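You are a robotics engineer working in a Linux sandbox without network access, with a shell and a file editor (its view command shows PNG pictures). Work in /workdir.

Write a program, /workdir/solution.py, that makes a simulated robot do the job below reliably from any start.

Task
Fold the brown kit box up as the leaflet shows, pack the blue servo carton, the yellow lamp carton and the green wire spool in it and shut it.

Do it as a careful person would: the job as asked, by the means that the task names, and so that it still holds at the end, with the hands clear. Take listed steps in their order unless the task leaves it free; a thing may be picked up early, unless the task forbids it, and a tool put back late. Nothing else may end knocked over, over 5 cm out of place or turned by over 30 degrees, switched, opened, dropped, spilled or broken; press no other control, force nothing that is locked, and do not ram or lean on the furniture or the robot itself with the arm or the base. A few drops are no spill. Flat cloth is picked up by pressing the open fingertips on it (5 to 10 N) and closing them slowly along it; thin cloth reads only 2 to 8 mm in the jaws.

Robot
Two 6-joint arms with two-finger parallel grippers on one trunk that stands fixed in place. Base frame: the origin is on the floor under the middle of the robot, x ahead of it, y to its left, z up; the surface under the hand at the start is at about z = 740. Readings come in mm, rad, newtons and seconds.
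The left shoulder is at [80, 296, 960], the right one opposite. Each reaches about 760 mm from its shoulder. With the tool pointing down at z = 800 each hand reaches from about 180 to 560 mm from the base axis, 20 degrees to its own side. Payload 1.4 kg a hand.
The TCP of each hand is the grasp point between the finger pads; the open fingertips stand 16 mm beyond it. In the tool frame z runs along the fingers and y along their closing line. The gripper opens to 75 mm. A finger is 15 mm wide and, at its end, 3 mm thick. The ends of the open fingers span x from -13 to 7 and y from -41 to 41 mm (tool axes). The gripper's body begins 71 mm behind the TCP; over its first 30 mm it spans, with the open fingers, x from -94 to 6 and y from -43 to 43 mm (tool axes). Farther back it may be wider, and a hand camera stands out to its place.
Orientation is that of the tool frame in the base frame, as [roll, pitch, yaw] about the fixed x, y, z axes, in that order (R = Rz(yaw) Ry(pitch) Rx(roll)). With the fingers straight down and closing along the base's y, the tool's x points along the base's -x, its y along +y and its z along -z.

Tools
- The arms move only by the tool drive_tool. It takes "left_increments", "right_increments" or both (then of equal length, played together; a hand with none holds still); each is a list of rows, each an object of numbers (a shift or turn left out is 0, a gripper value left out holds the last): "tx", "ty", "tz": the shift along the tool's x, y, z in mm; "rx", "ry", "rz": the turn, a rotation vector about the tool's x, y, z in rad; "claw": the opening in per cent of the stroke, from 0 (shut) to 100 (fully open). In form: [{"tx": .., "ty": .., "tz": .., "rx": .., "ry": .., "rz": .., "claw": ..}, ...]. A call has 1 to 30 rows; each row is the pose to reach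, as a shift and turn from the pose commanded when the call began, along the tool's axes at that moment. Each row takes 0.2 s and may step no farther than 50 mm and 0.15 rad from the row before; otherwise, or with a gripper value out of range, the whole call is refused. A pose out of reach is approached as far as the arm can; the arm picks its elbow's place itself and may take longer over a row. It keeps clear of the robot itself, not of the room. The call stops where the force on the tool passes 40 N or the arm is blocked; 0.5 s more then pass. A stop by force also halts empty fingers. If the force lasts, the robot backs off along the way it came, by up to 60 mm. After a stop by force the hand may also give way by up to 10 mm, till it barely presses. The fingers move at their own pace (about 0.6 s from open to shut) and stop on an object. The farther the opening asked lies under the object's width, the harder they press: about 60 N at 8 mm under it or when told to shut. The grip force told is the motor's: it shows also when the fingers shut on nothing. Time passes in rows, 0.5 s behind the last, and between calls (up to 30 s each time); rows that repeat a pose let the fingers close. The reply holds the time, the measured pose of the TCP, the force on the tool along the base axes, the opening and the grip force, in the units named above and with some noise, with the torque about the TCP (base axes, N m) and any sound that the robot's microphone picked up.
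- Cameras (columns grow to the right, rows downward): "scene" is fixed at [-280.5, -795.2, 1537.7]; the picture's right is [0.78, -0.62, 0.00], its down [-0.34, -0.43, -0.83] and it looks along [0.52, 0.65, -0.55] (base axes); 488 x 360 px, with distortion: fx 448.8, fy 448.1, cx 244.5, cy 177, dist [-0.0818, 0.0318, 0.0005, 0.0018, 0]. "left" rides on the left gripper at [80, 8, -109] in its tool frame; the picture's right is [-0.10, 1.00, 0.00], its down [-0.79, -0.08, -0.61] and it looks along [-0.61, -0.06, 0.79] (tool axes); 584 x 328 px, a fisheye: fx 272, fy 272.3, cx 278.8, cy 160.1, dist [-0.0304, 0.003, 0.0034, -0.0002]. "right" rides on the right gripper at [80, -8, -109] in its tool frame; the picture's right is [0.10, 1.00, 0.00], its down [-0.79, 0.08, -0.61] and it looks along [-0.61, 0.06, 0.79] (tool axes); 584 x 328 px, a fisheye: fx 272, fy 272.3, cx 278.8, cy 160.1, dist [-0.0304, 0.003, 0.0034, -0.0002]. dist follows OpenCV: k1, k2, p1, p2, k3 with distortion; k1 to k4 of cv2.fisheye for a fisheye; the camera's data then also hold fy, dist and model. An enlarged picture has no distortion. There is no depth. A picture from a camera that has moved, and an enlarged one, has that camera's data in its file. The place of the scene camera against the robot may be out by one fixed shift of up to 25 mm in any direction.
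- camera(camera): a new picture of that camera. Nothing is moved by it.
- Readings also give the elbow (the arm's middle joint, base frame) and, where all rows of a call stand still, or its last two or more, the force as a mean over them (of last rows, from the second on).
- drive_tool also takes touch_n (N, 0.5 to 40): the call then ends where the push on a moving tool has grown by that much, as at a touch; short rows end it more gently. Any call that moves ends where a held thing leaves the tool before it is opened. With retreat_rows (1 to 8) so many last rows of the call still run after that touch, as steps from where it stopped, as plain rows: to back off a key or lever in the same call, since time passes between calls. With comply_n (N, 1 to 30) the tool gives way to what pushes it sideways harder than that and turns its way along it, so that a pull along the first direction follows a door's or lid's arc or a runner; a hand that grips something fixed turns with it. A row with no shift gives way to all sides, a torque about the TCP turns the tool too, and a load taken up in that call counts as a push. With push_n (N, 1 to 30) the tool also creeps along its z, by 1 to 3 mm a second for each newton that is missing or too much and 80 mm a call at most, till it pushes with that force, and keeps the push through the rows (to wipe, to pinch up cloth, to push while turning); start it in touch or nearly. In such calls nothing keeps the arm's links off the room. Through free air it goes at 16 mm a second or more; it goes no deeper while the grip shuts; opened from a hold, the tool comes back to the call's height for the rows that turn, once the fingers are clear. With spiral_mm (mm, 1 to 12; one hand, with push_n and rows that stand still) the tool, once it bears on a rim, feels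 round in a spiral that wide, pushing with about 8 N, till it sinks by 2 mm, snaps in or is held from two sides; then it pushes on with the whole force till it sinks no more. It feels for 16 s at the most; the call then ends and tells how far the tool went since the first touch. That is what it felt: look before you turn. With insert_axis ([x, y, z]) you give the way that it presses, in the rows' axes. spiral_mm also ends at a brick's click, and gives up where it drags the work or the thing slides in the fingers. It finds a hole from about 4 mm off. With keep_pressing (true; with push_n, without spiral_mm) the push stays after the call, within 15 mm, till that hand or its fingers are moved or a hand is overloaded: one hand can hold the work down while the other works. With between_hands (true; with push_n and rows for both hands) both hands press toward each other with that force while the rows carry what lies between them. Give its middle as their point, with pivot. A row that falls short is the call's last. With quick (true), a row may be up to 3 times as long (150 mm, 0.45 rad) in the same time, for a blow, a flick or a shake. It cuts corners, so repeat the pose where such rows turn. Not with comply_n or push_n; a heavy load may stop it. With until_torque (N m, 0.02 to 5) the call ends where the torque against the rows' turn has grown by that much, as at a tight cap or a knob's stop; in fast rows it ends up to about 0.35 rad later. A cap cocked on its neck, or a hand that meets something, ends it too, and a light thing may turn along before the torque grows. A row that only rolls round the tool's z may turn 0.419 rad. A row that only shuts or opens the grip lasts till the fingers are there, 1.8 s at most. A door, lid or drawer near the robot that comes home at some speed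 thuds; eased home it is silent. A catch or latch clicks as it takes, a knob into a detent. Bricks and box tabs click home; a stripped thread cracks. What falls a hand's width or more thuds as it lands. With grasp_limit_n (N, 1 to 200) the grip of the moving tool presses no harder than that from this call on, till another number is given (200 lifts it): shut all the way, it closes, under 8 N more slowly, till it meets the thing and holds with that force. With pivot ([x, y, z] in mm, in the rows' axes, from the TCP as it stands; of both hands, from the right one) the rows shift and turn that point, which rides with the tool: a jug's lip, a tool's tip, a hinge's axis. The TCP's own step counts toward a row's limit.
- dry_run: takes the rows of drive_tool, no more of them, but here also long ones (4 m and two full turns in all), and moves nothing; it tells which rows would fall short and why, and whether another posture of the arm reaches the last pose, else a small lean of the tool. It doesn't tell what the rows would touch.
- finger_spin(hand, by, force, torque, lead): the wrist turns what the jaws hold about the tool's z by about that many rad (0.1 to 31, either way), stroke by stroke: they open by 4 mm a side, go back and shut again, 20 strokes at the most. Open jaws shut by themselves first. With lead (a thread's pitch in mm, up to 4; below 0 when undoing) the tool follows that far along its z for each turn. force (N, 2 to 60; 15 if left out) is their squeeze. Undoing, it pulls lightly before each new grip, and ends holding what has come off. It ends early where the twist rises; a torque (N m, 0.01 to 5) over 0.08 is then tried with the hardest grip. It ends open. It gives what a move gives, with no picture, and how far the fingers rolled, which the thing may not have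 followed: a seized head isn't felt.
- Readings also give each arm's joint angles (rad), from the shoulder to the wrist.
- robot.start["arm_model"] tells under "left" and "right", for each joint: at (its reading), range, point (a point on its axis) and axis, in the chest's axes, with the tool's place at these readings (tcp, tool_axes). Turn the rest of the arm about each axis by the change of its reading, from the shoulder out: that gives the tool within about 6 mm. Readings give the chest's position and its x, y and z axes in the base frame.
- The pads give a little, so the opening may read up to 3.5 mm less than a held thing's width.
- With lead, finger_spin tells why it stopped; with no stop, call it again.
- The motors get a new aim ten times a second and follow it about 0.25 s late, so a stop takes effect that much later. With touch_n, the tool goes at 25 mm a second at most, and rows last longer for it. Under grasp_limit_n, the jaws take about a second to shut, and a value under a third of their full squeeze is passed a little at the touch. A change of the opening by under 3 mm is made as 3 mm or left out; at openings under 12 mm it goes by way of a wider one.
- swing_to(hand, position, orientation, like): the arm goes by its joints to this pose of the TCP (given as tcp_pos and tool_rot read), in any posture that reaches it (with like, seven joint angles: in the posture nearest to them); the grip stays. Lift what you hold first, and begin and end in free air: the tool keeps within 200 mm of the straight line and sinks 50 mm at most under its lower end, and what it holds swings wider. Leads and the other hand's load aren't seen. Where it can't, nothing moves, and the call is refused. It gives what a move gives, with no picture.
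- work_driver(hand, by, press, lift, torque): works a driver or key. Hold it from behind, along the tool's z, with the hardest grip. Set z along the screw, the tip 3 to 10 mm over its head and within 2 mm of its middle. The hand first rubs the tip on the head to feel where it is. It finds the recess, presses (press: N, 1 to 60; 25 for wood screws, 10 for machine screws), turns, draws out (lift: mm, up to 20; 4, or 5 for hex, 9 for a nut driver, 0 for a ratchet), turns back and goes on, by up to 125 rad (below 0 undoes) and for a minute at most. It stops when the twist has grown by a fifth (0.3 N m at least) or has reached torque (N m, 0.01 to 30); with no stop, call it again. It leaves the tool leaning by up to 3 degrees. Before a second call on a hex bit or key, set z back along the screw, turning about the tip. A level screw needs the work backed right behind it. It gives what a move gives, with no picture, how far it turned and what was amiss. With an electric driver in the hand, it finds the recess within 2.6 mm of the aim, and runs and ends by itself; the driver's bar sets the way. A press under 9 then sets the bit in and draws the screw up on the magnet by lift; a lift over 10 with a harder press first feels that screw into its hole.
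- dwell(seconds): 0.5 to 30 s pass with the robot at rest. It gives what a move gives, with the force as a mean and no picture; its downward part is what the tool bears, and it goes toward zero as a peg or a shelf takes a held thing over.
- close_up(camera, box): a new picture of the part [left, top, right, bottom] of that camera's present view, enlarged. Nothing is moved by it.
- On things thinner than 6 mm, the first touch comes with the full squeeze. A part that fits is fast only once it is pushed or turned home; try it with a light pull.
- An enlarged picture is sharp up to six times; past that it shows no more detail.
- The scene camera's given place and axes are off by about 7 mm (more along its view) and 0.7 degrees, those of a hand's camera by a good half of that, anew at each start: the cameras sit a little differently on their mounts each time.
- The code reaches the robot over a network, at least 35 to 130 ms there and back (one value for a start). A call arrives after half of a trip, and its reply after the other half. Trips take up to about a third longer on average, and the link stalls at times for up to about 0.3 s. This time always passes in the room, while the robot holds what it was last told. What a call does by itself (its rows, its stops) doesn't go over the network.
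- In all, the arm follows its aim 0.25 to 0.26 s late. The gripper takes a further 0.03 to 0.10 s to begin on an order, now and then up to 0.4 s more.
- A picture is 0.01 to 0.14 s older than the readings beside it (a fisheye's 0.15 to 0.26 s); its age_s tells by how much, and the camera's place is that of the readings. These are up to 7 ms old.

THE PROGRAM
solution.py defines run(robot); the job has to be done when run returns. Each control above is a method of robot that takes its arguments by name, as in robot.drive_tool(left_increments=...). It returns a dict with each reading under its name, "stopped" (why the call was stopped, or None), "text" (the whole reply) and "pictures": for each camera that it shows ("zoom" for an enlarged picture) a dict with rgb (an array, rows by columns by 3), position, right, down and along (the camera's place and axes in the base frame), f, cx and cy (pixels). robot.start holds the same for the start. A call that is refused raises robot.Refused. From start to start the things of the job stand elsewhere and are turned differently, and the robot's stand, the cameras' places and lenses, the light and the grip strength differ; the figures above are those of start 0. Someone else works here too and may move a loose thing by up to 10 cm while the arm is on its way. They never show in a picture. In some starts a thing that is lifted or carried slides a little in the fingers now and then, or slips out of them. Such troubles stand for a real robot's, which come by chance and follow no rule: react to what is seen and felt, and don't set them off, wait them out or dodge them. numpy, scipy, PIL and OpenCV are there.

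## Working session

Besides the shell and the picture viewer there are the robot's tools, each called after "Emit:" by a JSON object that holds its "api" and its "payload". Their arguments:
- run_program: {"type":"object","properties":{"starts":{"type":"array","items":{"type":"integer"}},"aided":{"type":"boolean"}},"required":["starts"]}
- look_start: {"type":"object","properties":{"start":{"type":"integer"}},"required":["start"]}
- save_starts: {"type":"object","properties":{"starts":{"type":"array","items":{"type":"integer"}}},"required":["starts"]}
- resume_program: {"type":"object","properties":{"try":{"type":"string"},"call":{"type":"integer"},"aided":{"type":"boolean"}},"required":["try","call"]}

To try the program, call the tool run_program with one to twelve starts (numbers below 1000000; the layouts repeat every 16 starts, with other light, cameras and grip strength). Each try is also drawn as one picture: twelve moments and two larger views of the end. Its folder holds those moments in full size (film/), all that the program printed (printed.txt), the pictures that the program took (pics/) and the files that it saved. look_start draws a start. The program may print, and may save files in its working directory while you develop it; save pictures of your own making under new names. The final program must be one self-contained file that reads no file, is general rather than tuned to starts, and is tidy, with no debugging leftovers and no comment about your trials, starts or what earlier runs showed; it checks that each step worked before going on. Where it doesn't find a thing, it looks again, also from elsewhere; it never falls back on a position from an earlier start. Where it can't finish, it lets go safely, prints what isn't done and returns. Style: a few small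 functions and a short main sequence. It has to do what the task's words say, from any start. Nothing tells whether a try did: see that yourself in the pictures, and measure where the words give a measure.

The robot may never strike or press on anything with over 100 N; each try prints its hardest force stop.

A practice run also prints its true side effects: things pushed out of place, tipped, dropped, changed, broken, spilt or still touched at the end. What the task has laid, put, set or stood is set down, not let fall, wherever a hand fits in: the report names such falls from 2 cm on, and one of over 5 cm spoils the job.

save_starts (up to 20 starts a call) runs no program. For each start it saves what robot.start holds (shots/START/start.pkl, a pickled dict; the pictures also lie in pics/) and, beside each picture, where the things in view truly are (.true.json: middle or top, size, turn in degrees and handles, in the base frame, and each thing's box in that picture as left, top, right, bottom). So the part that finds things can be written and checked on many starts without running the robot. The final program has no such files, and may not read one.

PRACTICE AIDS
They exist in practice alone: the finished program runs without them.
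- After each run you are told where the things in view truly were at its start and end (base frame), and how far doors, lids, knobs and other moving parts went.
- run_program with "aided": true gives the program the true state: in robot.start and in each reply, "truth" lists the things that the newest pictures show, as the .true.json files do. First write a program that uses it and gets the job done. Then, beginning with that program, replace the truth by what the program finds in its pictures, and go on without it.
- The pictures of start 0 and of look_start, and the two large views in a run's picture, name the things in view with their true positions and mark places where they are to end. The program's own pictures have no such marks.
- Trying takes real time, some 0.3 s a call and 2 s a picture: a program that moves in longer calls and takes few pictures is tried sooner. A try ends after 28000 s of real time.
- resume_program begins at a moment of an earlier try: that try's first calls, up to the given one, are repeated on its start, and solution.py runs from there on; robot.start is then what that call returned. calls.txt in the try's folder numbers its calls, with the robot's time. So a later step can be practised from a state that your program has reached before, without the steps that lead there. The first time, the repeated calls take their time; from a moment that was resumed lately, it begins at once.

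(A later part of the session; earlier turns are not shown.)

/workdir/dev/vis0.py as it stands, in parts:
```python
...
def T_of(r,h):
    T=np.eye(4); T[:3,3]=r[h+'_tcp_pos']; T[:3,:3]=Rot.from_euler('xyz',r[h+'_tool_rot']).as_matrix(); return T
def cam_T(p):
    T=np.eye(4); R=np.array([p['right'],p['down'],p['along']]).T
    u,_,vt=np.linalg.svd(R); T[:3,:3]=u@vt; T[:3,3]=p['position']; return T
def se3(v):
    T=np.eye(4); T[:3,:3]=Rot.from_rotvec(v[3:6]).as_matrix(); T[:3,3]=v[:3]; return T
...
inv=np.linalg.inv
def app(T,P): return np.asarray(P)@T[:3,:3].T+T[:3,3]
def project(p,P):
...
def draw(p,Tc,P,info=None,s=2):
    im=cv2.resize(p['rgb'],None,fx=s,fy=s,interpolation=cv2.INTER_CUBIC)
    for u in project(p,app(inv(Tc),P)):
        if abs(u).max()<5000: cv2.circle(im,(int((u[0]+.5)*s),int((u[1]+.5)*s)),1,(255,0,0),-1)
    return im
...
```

Emit:
{"api": "run_program", "payload": {"starts": [0], "aided": true}}

```text
start 0: the program crashed; ended at 9 s after 18 calls; force stops 0; side effects: none; picture: runs/006_start0/film.png
truly, at the start (base frame, mm): brown kit box middle [432.0, -23.0, 741.0], turned 163.0 degrees; blue servo carton middle [386.0, 298.0, 751.0], turned 152.0 degrees; brown kit box inside top [432.0, -25.0, 743.0], turned 163.0 degrees; yellow lamp carton middle [528.0, 266.0, 750.0], turned -165.0 degrees; green wire spool middle [699.0, 191.0, 751.0], turned -28.0 degrees; brown kit box right back ear middle [290.0, -89.0, 741.0], turned to 0.0 degrees (shut 90.0, open 0.0); brown kit box right side middle [322.0, 11.0, 741.0], turned to 0.0 degrees (shut 90.0, open 0.0); brown kit box right front ear middle [354.0, 114.0, 741.0], turned to -0.0 degrees (shut 90.0, open 0.0); brown kit box right lid wing middle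 [269.0, -192.0, 741.0], turned to 0.0 degrees (shut 90.0, open 0.0); brown kit box back wall middle [400.0, -124.0, 741.0], turned to -0.0 degrees (shut 90.0, open 0.0); brown kit box inner wall middle [480.0, 129.0, 741.0], turned to 0.0 degrees (shut 90.0, open 0.0); brown kit box wall top middle [472.0, 104.0, 741.0], turned to -0.0 degrees (shut 90.0, open 0.0); brown kit box lid middle [370.0, -220.0, 741.0], turned to 0.0 degrees (shut 90.0, open 0.0); brown kit box front wall middle [464.0, 77.0, 741.0], turned to -0.0 degrees (shut 90.0, open 0.0); brown kit box left back ear middle [511.0, -158.0, 741.0], turned to 0.0 degrees (shut 90.0, open 0.0); brown kit box left side middle [542.0, -58.0, 741.0], turned to 0.0 degrees (shut 90.0, open 0.0)
truly, at the end (base frame, mm): brown kit box middle [432.0, -23.0, 741.0], turned 163.0 degrees; blue servo carton middle [386.0, 298.0, 751.0], turned 152.0 degrees; brown kit box inside top [432.0, -25.0, 743.0], turned 163.0 degrees; yellow lamp carton middle [528.0, 266.0, 750.0], turned -165.0 degrees; green wire spool middle [699.0, 191.0, 751.0], turned -28.0 degrees; brown kit box lid flap middle [342.0, -312.0, 741.0], turned to 0.0 degrees (shut 90.0, open 0.0); brown kit box lid middle [370.0, -220.0, 741.0], turned to 0.0 degrees (shut 90.0, open 0.0); brown kit box right lid wing middle [269.0, -192.0, 741.0], turned to 0.0 degrees (shut 90.0, open 0.0); brown kit box left lid wing middle [470.0, -255.0, 741.0], turned to 0.0 degrees (shut 90.0, open 0.0); brown kit box back wall middle [400.0, -124.0, 741.0], turned to -0.0 degrees (shut 90.0, open 0.0); brown kit box right back ear middle [290.0, -89.0, 741.0], turned to 0.0 degrees (shut 90.0, open 0.0); brown kit box left back ear middle [511.0, -158.0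, 741.0], turned to 0.0 degrees (shut 90.0, open 0.0); brown kit box right side middle [322.0, 11.0, 741.0], turned to 0.0 degrees (shut 90.0, open 0.0); folded orange t-shirt middle [-9.0, 588.0, 771.0], turned 1.0 degrees; brown kit box left side middle [542.0, -58.0, 741.0], turned to 0.0 degrees (shut 90.0, open 0.0); folded orange t-shirt middle [-12.0, 580.0, 750.0], turned -1.0 degrees
truly, parts that move: brown kit box right back ear turns from 90 (shut) to 0 (open) degrees: 0 at the start, 0 to 0 on the way, 0 at the end; brown kit box right side turns from 90 (shut) to 0 (open) degrees: 0 at the start, 0 to 0 on the way, 0 at the end; brown kit box right front ear turns from 90 (shut) to 0 (open) degrees: -0 at the start, -0 to -0 on the way, -0 at the end; brown kit box right lid wing turns from 90 (shut) to 0 (open) degrees: 0 at the start, 0 to 0 on the way, 0 at the end; brown kit box back wall turns from 90 (shut) to 0 (open) degrees: -0 at the start, -0 to -0 on the way, -0 at the end; brown kit box inner wall turns from 90 (shut) to 0 (open) degrees: 0 at the start, 0 to 0 on the way, 0 at the end; brown kit box wall top turns from 90 (shut) to 0 (open) degrees: -0 at the start, -0 to -0 on the way, -0 at the end; brown kit box lid turns from 90 (shut) to 0 (open) degrees: 0 at the start, 0 to 0 on the way, 0 at the end
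refused [-40, 60, 120] it found no way there; nothing moved
refused [0, -90, 200] it found no way there; nothing moved
refused [-20, 120, 110] it found no way there; nothing moved
Traceback (most recent call last):
  File "solution.py", line 22, in run
    sw(h,c+[-30,-60,30],Rot.from_euler('z',-60,degrees=True).as_matrix()@R0)
    ~~^^^^^^^^^^^^^^^^^^^^^^^^^^^^^^^^^^^^^^^^^^^^^^^^^^^^^^^^^^^^^^^^^^^^^^
  File "solution.py", line 7, in sw
    return robot.swing_to(hand=h, position=list(p), orientation=list(Rot.from_matrix(R).as_euler('xyz')))
           ~~~~~~~~~~~~~~^^^^^^^^^^^^^^^^^^^^^^^^^^^^^^^^^^^^^^^^^^^^^^^^^^^^^^^^^^^^^^^^^^^^^^^^^^^^^^^^
Refused: it found no way there; nothing moved
```

```bash
cd /workdir; d=$(ls -d runs/* | tail -1); echo $d; python3 -c "
from PIL import Image; import glob, numpy as np
fs=sorted(glob.glob('$d/pics/*zoom.png'))[-3:]
Image.fromarray(np.hstack([(255*(np.array(Image.open(f))/255.)**0.55).astype('u1') for f in fs])).save('v/a.png')"
```

```text
runs/006_start0
```

View /workdir/v/a.png

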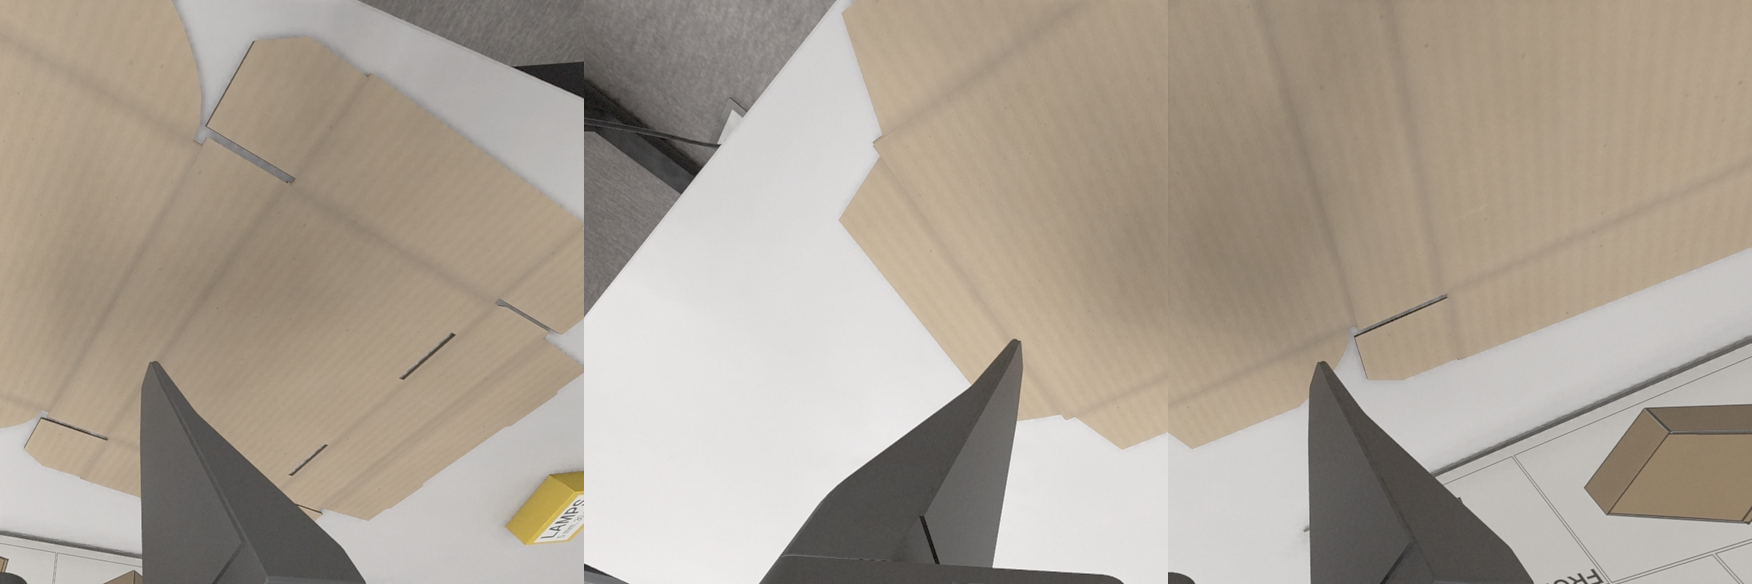

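```bash
cd /workdir/dev && cat > an4.py <<'EOF'
import pickle,json
from vis0 import *
from PIL import Image
np.set_printoptions(precision=2,suppress=True,linewidth=200)
# back-project zoom pictures of other hand: side and front view of finger
log=pickle.load(open('../runs/004_start1/log.pkl','rb'))[8:]
ims=[]
for k,plane in ((0,'y'),(2,'x')):
    r,_,z=log[3*k:3*k+3]; p=z['pictures']['zoom']
    M=inv(cam_T(p))@T_of(r,'left')
    print(inv(M)[:3,3])
    s=5
    if plane=='y':
        A,Z=np.meshgrid(np.arange(-110,30,1/s),np.arange(-110,40,1/s)); P=np.stack([A,0*A-41,Z],-1)
    else:
        A,Z=np.meshgrid(np.arange(-80,80,1/s),np.arange(-110,40,1/s)); P=np.stack([0*A,A,Z],-1)
    uv=project(p,app(M,P)).astype('f4')
    im=cv2.remap(p['rgb'],uv[...,0],uv[...,1],cv2.INTER_CUBIC)
    im=(255*(im/255.)**0.55).astype('u1')
    im[::50,:]=(255,0,0); im[:,::50]=(255,0,0)
    ims.append(im)
Image.fromarray(np.hstack(ims)).save('../v/a.png')
for i in range(16):
    S=pickle.load(open(f'../shots/{i}/start.pkl','rb'))
    for h in ('left','right'):
        p=S['pictures'][h]; M=inv(T_of(S,h))@cam_T(p)
        if i<4: print(i,h,M[:3,3],M[:3,2],p['f'],p['cx'],p['cy'],p['rgb'].shape,p['dist'])
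EOF
python3 an4.py
```

```text
[  20.96 -356.66  -50.11]
[-357.37  -25.35  -54.37]
0 left [  79.55    7.56 -109.53] [-0.61 -0.06  0.79] 272.0 278.8 160.1 (328, 584, 3) [-0.03  0.    0.   -0.  ]
0 right [  79.67   -8.55 -110.01] [-0.61  0.06  0.79] 272.0 278.8 160.1 (328, 584, 3) [-0.03  0.    0.   -0.  ]
1 left [  80.3     6.81 -108.63] [-0.61 -0.06  0.79] 272.0 278.8 160.1 (328, 584, 3) [-0.03  0.    0.   -0.  ]
1 right [  81.71   -8.5  -110.63] [-0.61  0.06  0.79] 272.0 278.8 160.1 (328, 584, 3) [-0.03  0.    0.   -0.  ]
2 left [  80.13    7.07 -109.11] [-0.61 -0.06  0.79] 272.0 278.8 160.1 (328, 584, 3) [-0.03  0.    0.   -0.  ]
2 right [  80.69   -8.64 -110.23] [-0.61  0.06  0.79] 272.0 278.8 160.1 (328, 584, 3) [-0.03  0.    0.   -0.  ]
3 left [  81.16    8.03 -108.79] [-0.61 -0.06  0.79] 272.0 278.8 160.1 (328, 584, 3) [-0.03  0.    0.   -0.  ]
3 right [  80.3    -6.87 -110.16] [-0.61  0.06  0.79] 272.0 278.8 160.1 (328, 584, 3) [-0.03  0.    0.   -0.  ]
```

View /workdir/v/a.png

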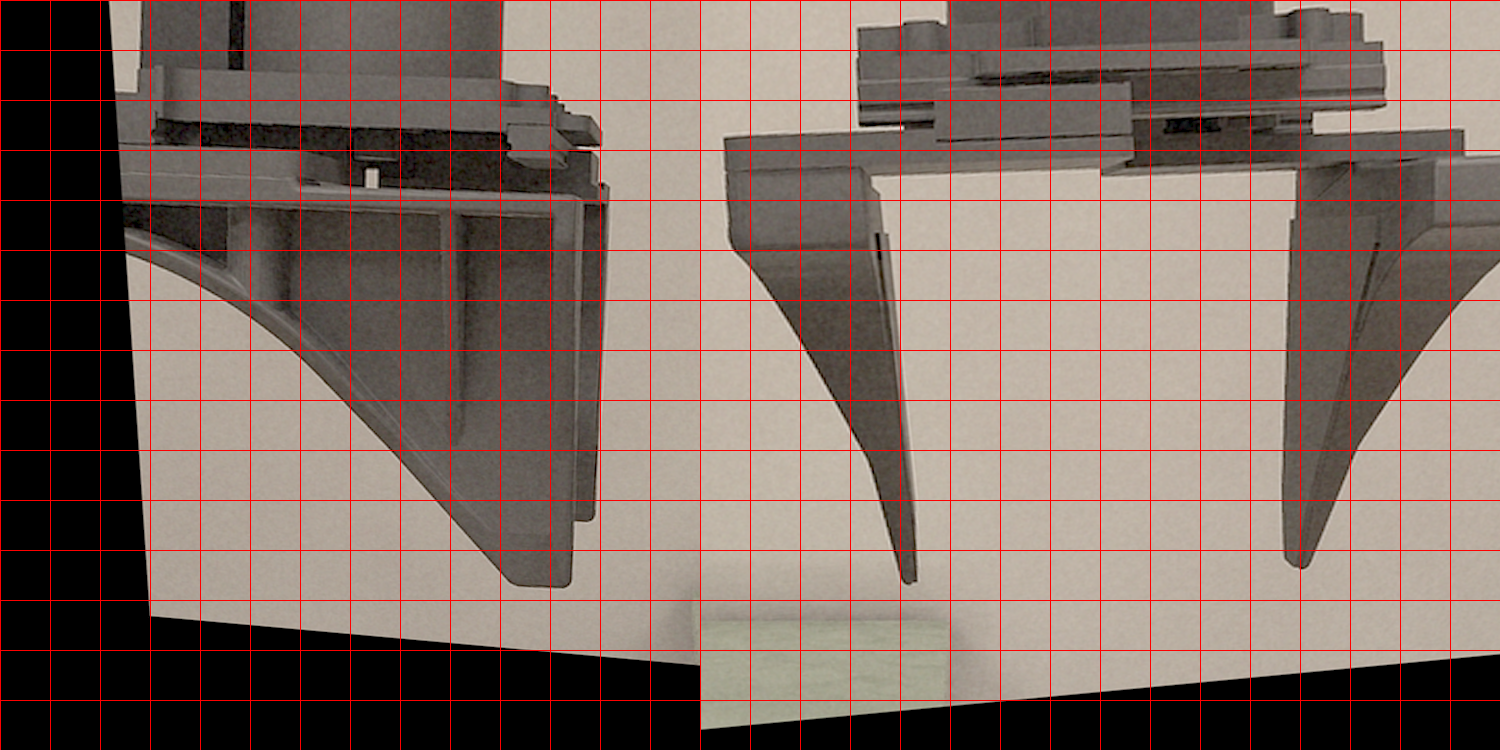

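```bash
cd /workdir/dev && cat > an5.py <<'EOF'
import pickle,json,glob
from vis0 import *
from PIL import Image
np.set_printoptions(precision=2,suppress=True,linewidth=200)
rows=[]
for h in ('left','right'):
    ims=[]
    for i in range(8):
        S=pickle.load(open(f'../shots/{i}/start.pkl','rb'))
        p=S['pictures'][h]; M=inv(T_of(S,h))@cam_T(p)
        im=draw(p,M,np.array([[6,s*37.5,z] for s in (1,-1) for z in (16,0,-20,-40)]+[[-7,s*37.5,16] for s in (1,-1)]),s=2)
        ims.append(im[180:480,330:780])
    rows+= [np.hstack(ims[:4]),np.hstack(ims[4:])]
Image.fromarray(np.vstack(rows)).save('../v/a.png')
EOF
python3 an5.py
```

```text
(no output)
```

View /workdir/v/a.png

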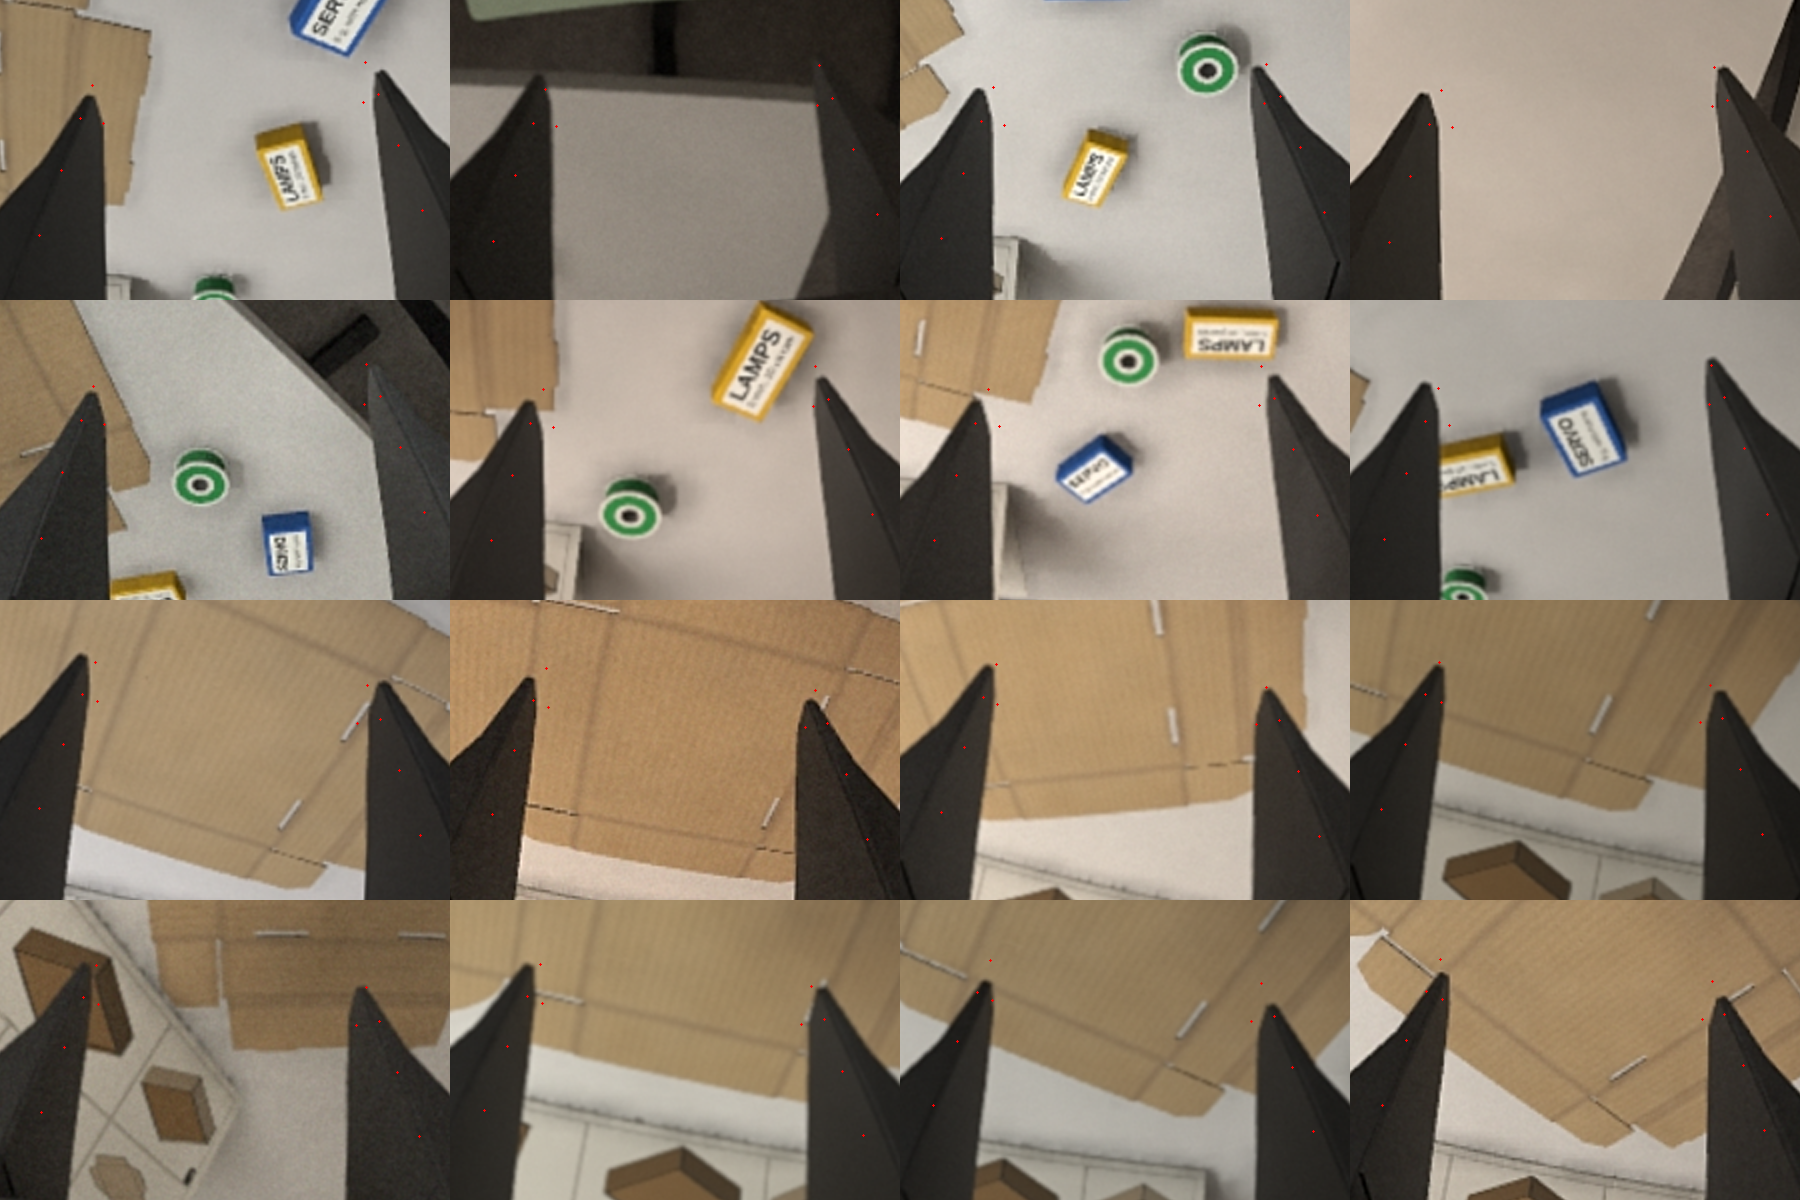

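```bash
cd /workdir/dev && cat > an6.py <<'EOF'
import pickle,json,glob
from vis0 import *
from PIL import Image
from scipy.optimize import least_squares
np.set_printoptions(precision=2,suppress=True,linewidth=200)
ZI=np.array([14,5,-5,-15,-25,-35.]); ZO=np.array([14,5,-2,-9,-20,-32,-45.])
shape0=np.r_[-7,-14,-22,-30,-38,-47, 3,4.8,6.2,7.5,12,16,20]
zi=np.arange(13,-35,-1.5); zo=np.arange(13,-45,-1.5)
def model(sh,w=75):
    P=[];D=[];O=[]
    xi=lambda z: np.interp(-z,-ZI,sh[:6]); t=lambda z: np.interp(-z,-ZO,sh[6:])
    for s in (1,-1):
        for z in zi: P.append([xi(z),s*w/2,z]); D.append([xi(z-.5),s*w/2,z-.5]); O.append([xi(z),s*(w/2-1),z])
        for z in zo: P.append([6.2,s*(w/2+t(z)),z]); D.append([6.2,s*(w/2+t(z-.5)),z-.5]); O.append([6.2,s*(w/2+t(z)+1),z])
        for y in (1.0,1.2,1.4,1.6): P.append([5.8,s*(w/2+y),15.6]); D.append([5.8,s*(w/2+y+.5),15.6]); O.append([6.8,s*(w/2+y),16.6])
    return np.array(P),np.array(D),np.array(O)
def srch(p,L,M,sh,rng):
    P,D,O=model(sh); Ti=inv(M); uv,ut,un=[project(p,app(Ti,A)) for A in (P,D,O)]
    t=ut-uv; t/=np.linalg.norm(t,axis=1,keepdims=True); n=np.c_[-t[:,1],t[:,0]]; n*=np.sign(((un-uv)*n).sum(1))[:,None]
    s=np.arange(-rng-1,rng+1.01,0.5); q=uv[:,None]+s[None,:,None]*n[:,None]
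    prof=map_coordinates(L,[q[...,1],q[...,0]],order=1,mode='nearest')
    g=prof[:,4:]-prof[:,:-4]; ss=s[2:-2]
    j=np.clip(np.argmax(g,1),1,g.shape[1]-2); r=np.arange(len(P)); a,b,c=g[r,j-1],g[r,j],g[r,j+1]
    d=ss[j]+0.5*np.clip(0.5*(a-c)/np.minimum(a-2*b+c,-1e-6),-1,1)
    e=uv+d[:,None]*n; h,w=L.shape
    return (b>15)&(e[:,0]>3)&(e[:,0]<w-3)&(e[:,1]<h-3),e,n
pics=[]
for i in range(16):
    S=pickle.load(open(f'../shots/{i}/start.pkl','rb'))
    for h in ('left','right'):
        p=S['pictures'][h]; L=p['rgb'].astype('f4').mean(-1)
        if np.median(L[100:140,200:360])>90 and np.percentile(L[100:200,215:340],5)>60: pics.append((i,h,p,L,inv(T_of(S,h))@cam_T(p)))
print(len(pics))
V=np.zeros((len(pics),6)); sh=shape0.copy(); pri=np.r_[3,3,3,.007,.007,.007]
for rng in (18,12,8,5,3,3,2):
    obs=[srch(p,L,M@se3(v),sh,rng) for (i,h,p,L,M),v in zip(pics,V)]
    def rk(k,v,sh):
        i,h,p,L,M=pics[k]; ok,e,n=obs[k]
        return np.r_[(((project(p,app(inv(M@se3(v)),model(sh)[0]))-e)*n).sum(1)*ok)/max(.5,rng/5)]
    for it in range(3):
        nP=6*len(pics)+13; H=np.zeros((nP,nP)); g=np.zeros(nP)
        for k in range(len(pics)):
            r=rk(k,V[k],sh); J=np.zeros((len(r),nP))
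            for a in range(6): J[:,6*k+a]=(rk(k,V[k]+np.eye(6)[a]*pri*.01,sh)-r)/.01
            for a in range(13): J[:,-13+a]=(rk(k,V[k],sh+np.eye(13)[a]*.01)-r)/.01
            w=1/(1+r**2)**2; H+=J.T@(w[:,None]*J); g+=J.T@(w*r)
            H[6*k:6*k+6,6*k:6*k+6]+=np.eye(6); g[6*k:6*k+6]+=V[k]/pri
        H[-13:,-13:]+=np.eye(13)*(1e3 if rng>12 else .1)
        x=-np.linalg.solve(H,g); V+=x[:-13].reshape(-1,6)*pri; sh+=x[-13:]
print(sh)
A=[]
for k,(i,h,p,L,M) in enumerate(pics):
    r=rk(k,V[k],sh)*.5; Mt=M@se3(V[k]); A.append(np.r_[Mt[:3,3]-M[:3,3],np.degrees(V[k][3:])])
    print(i,h,A[-1],np.median(abs(r)).round(2),(abs(r)>.7).sum())
print(np.mean(A,0),np.std(A,0))
EOF
python3 an6.py
```

```text
28
[ -8.45 -16.91 -23.61 -30.15 -36.62 -43.65   2.15   3.72   5.     6.01  10.07  15.16  20.56]
0 left [-0.96 -0.78  6.12 -0.12 -0.32  0.17] 0.1 2
0 right [-6.73  0.51  8.7  -0.27 -0.06 -0.13] 0.13 3
1 right [-0.05  2.08  2.33  0.36  0.36  0.15] 0.11 3
2 left [-0.27  3.23 -1.39  0.3   0.16 -0.41] 0.1 3
2 right [-0.84  0.96  0.8   0.12 -0.01 -0.23] 0.09 4
3 left [-6.26  0.54  7.8   0.46  0.09  0.19] 0.09 5
3 right [-0.68 -1.92  1.85  0.08  0.23 -0.32] 0.09 3
4 right [-0.12  1.05 -1.18 -0.    0.43 -0.07] 0.11 3
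5 left [-2.05  1.74  7.25  0.11 -0.2  -0.27] 0.1 5
5 right [-4.28  0.27  7.14 -0.1   0.07  0.16] 0.12 6
6 left [-3.14 -0.79  8.65  0.2   0.24  0.16] 0.1 2
6 right [ 1.96 -2.72  5.8   0.13  0.59  0.19] 0.13 5
7 left [-3.38  1.23  1.85 -0.07  0.15  0.04] 0.11 2
7 right [ 2.46 -3.02  1.76  0.08  0.29 -0.1 ] 0.11 9
8 left [ 0.51 -0.21 -0.48  0.34 -0.06 -0.21] 0.12 1
8 right [ 0.98 -3.32 -1.7  -0.38  0.22  0.47] 0.13 9
9 right [ 0.83  3.67  2.52 -0.19  0.46  0.1 ] 0.1 3
10 left [-8.67 -2.48  6.82  0.32  0.32  0.23] 0.1 3
10 right [-1.16 -0.96 -3.17  0.4   0.22  0.45] 0.1 3
11 right [-4.49  0.31  4.39  0.29  0.47 -0.11] 0.11 3
12 left [-2.63 -1.47  0.56  0.01 -0.18  0.61] 0.04 2
12 right [-2.62  2.52  4.45 -0.22 -0.02  0.02] 0.1 2
13 left [-5.23 -3.99  6.05  0.38 -0.17  0.09] 0.13 5
13 right [-3.77 -1.64  2.21 -0.23 -0.07  0.27] 0.1 6
14 left [-3.   -1.44  5.83 -0.2   0.05  0.29] 0.13 0
14 right [-3.2  -0.63  7.46  0.18  0.14 -0.37] 0.1 4
15 left [4.16 0.45 1.74 0.04 0.02 0.8 ] 0.1 3
15 right [-1.62  1.68  2.67 -0.08  0.19 -0.05] 0.12 3
[-1.94 -0.18  3.46  0.07  0.13  0.08] [2.86 1.95 3.37 0.23 0.22 0.29]
```

```bash
cd /workdir/dev && cat > p1_geom.py <<'EOF'
import cv2
import numpy as np
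from numpy.linalg import inv, norm
from scipy.ndimage import map_coordinates
from scipy.spatial.transform import Rotation

TABLE_Z = 740.0
X, Y, Z = np.eye(3)


# ---------------------------------------------------------------- rigid frames

def frame(position=(0, 0, 0), rotation=None):
    T = np.eye(4)
    T[:3, 3] = position
    if rotation is not None:
        T[:3, :3] = rotation
    return T


def rot(axis, degrees):
    return Rotation.from_rotvec(np.radians(degrees) * unit(axis)).as_matrix()


def unit(v):
    return np.asarray(v, float) / (norm(v, axis=-1, keepdims=True) + 1e-12)


def exp6(v):
    return frame(v[:3], Rotation.from_rotvec(v[3:6]).as_matrix())


def log6(T):
    return np.r_[T[:3, 3], Rotation.from_matrix(T[:3, :3]).as_rotvec()]


def apply(T, points):
    return np.asarray(points, float) @ T[:3, :3].T + T[:3, 3]


def turn_about(point, axis, degrees):
    R = rot(axis, degrees)
    return frame(point - R @ point, R)


def between(A, B, step_mm, step_rad):
    """Poses from A (left out) to B in even steps."""
    d = log6(inv(A) @ B)
    n = int(max(norm(d[:3]) / step_mm, norm(d[3:]) / step_rad)) + 1
    return [A @ exp6(d * k / n) for k in range(1, n + 1)]


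# ---------------------------------------------------------------- kinematics

class Chain:
    """Forward and inverse kinematics of one arm, from the robot's own arm model."""

    JOINTS = [0, 1, 3, 4, 5, 6]
    MASSES = (0.0, 1.5, 1.0, 0.5, 0.4, 0.7)

    def __init__(self, start, side):
        model = start["arm_model"][side]
        chest = frame(start["chest position"], np.transpose(start["chest axes"]))
        self.at = np.array(model["at"])[self.JOINTS]
        self.low, self.high = np.array(model["range"])[self.JOINTS].T
        self.points = apply(chest, model["point"])[self.JOINTS]
        self.axes = unit(model["axis"])[self.JOINTS] @ chest[:3, :3].T
        self.tool = chest @ frame(model["tcp"], Rotation.from_matrix(np.transpose(model["tool_axes"])).as_matrix())
        self.sign = np.sign(self.axes[0, 2])
        tool, p, _ = self.joints(np.array([0, 0, 0, 0, np.pi / 2, 0]))
        self.base = p[0, :2]
        self.shoulder = np.array([p[1, 0] - p[0, 0], p[1, 2]])
        self.upper, self.lower, self.link = norm(p[2] - p[1]), norm(p[3] - p[2]), p[4, 2] - p[3, 2]
        self.bend = np.arctan2(p[3, 0] - p[2, 0], p[3, 2] - p[2, 2])
        self.wrist = apply(inv(tool), p[3] + self.link * Z)

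    def joints(self, q):
        """Tool pose, and a point on each joint's axis with the axis' direction."""
        T, points, axes = np.eye(4), [], []
        turns = Rotation.from_rotvec(self.axes * (q - self.at)[:, None]).as_matrix()
        for point, axis, R in zip(self.points, self.axes, turns):
            points.append(apply(T, point))
            axes.append(T[:3, :3] @ axis)
            T = T @ frame(point - R @ point, R)
        return T @ self.tool, np.array(points), np.array(axes)

    def pose(self, q):
        return self.joints(q)[0]

    def jacobian(self, q):
        T, points, axes = self.joints(q)
        return np.c_[np.cross(axes, T[:3, 3] - points), axes].T

    def gravity(self, q):
        """Rough torque of the links' weight on each joint, in N m."""
        T, points, axes = self.joints(q)
        ends = np.vstack([points[1:], apply(T, (-44, 0, -60))])
        moments = np.cross((points + ends)[None] / 2 - points[:, None], -Z) * np.array(self.MASSES)[:, None]
        return 0.0098 * np.triu(np.einsum("jmk,jk->jm", moments, axes)).sum(1)

    def solve(self, T):
        """Joint angles for tool poses (..., 4, 4) and the room left to the nearest limit, in rad."""
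        w = T[..., :3, :3] @ self.wrist + T[..., :3, 3]
        heading = np.arctan2(w[..., 1] - self.base[1], w[..., 0] - self.base[0])
        c, s = np.cos(heading), np.sin(heading)
        x, z = (np.stack([c * T[..., 0, k] + s * T[..., 1, k], c * T[..., 1, k] - s * T[..., 0, k], T[..., 2, k]], -1)
                for k in (0, 2))
        pitch = np.arctan2(z[..., 0], z[..., 2]) % (2 * np.pi)
        x0 = np.stack([np.cos(pitch), 0 * pitch, -np.sin(pitch)], -1)
        roll = np.arctan2((x * np.cross(z, x0)).sum(-1), (x * x0).sum(-1))
        r = norm(w[..., :2] - self.base, axis=-1) - self.shoulder[0] - self.link * np.sin(pitch)
        h = w[..., 2] - self.shoulder[1] - self.link * np.cos(pitch)
        cosine = (r * r + h * h - self.upper ** 2 - self.lower ** 2) / (2 * self.upper * self.lower)
        knee = np.arccos(np.clip(cosine, -1, 1))
        lift = np.arctan2(r, h) - np.arctan2(self.lower * np.sin(knee), self.upper + self.lower * np.cos(knee))
        elbow = knee - self.bend
        q = np.stack([self.sign * heading, lift, elbow, pitch - lift - elbow,
                      np.pi / 2 + self.sign * np.arcsin(np.clip(z[..., 1], -1, 1)), self.sign * roll], -1)
        room = np.minimum(q - self.low, self.high - q).min(-1)
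        return q, np.minimum(room, np.where(cosine < 1, (knee - 0.25) / 2, 0.875 - cosine))
EOF
cat > t1.py <<'EOF'
from p1_geom import *
import pickle
np.set_printoptions(precision=3,suppress=True,linewidth=200)
log=pickle.load(open('../runs/005_start0/log.pkl','rb')); S=log[0][1]
C={h:Chain(S,h) for h in ('left','right')}
for h,c in C.items():
    print(c.base,c.shoulder,c.upper,c.lower,c.link,c.bend,c.wrist)
    for k in range(2):
        q=np.random.uniform(-.3,.3,6)+[.5,.7,1.3,.8,1.5,.3]
        print(q,c.solve(c.pose(q)),c.gravity(q))
R0=np.diag([-1.,1,-1]); c=np.array([432,-23,741])
for p,yaw,pitch in (([-60,0,130],0,20),([-60,-170,130],0,20),([-40,60,120],50,25),([-40,-200,120],-50,25),([0,-90,200],-10,30),([-20,120,110],0,25)):
    print(C['right'].solve(frame(c+p,rot(Z,yaw)@rot(Y,pitch-20)@R0)))
print(C['left'].solve(frame(c+[-30,-60,30],rot(Z,-60)@R0)))
EOF
python3 t1.py
```

```text
[ 60.06  299.988] [ 19.99 960.1 ] 264.01988573875946 252.18065451485526 74.02162143195301 -0.2402165645963154 [ -43.987   -0.003 -166.32 ]
[0.748 0.659 1.39  0.854 1.603 0.481] (array([0.748, 0.659, 1.39 , 0.854, 1.539, 0.481]), np.float64(0.449766416118797)) [ 0.    10.885  5.575  0.532 -0.017 -0.   ]
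[0.21  0.69  1.145 0.588 1.368 0.274] (array([0.21 , 0.69 , 1.145, 0.588, 1.774, 0.274]), np.float64(0.32733003276410405)) [ 0.    11.843  6.322  1.134  0.084 -0.   ]
[  59.94  -300.012] [ 20.017 960.1  ] 264.0234087643745 252.23737339524047 74.0206520456286 -0.23987604201048537 [ -44.089   -0.061 -166.236]
[0.623 0.705 1.114 0.801 1.574 0.51 ] (array([0.623, 0.705, 1.114, 0.801, 1.568, 0.51 ]), np.float64(0.3118327306905794)) [ 0.    11.724  6.107  0.916 -0.002 -0.   ]
[0.593 0.918 1.355 0.598 1.695 0.138] (array([0.593, 0.918, 1.355, 0.598, 1.447, 0.138]), np.float64(0.43276620593038695)) [ 0.    12.106  5.221  0.576 -0.066 -0.   ]
(array([0.661, 0.761, 1.209, 1.172, 1.571, 0.661]), np.float64(0.35952114895241927))
(array([0.292, 0.45 , 1.711, 0.981, 1.571, 0.292]), np.float64(0.5551960845601842))
(array([ 0.801,  1.313,  0.24 ,  1.676,  1.565, -0.071]), np.float64(-0.2765145172600776))
(array([0.087, 0.481, 1.727, 0.984, 1.642, 0.958]), np.float64(0.5518490162584633))
(array([0.375, 1.028, 0.485, 1.777, 1.662, 0.543]), np.float64(-0.24141552514405595))
(array([0.769, 1.347, 0.24 , 1.618, 1.631, 0.767]), np.float64(-0.5621374768591514))
(array([ 0.858,  1.476,  0.24 ,  1.426,  1.571, -0.189]), np.float64(-0.30574084676579116))
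```

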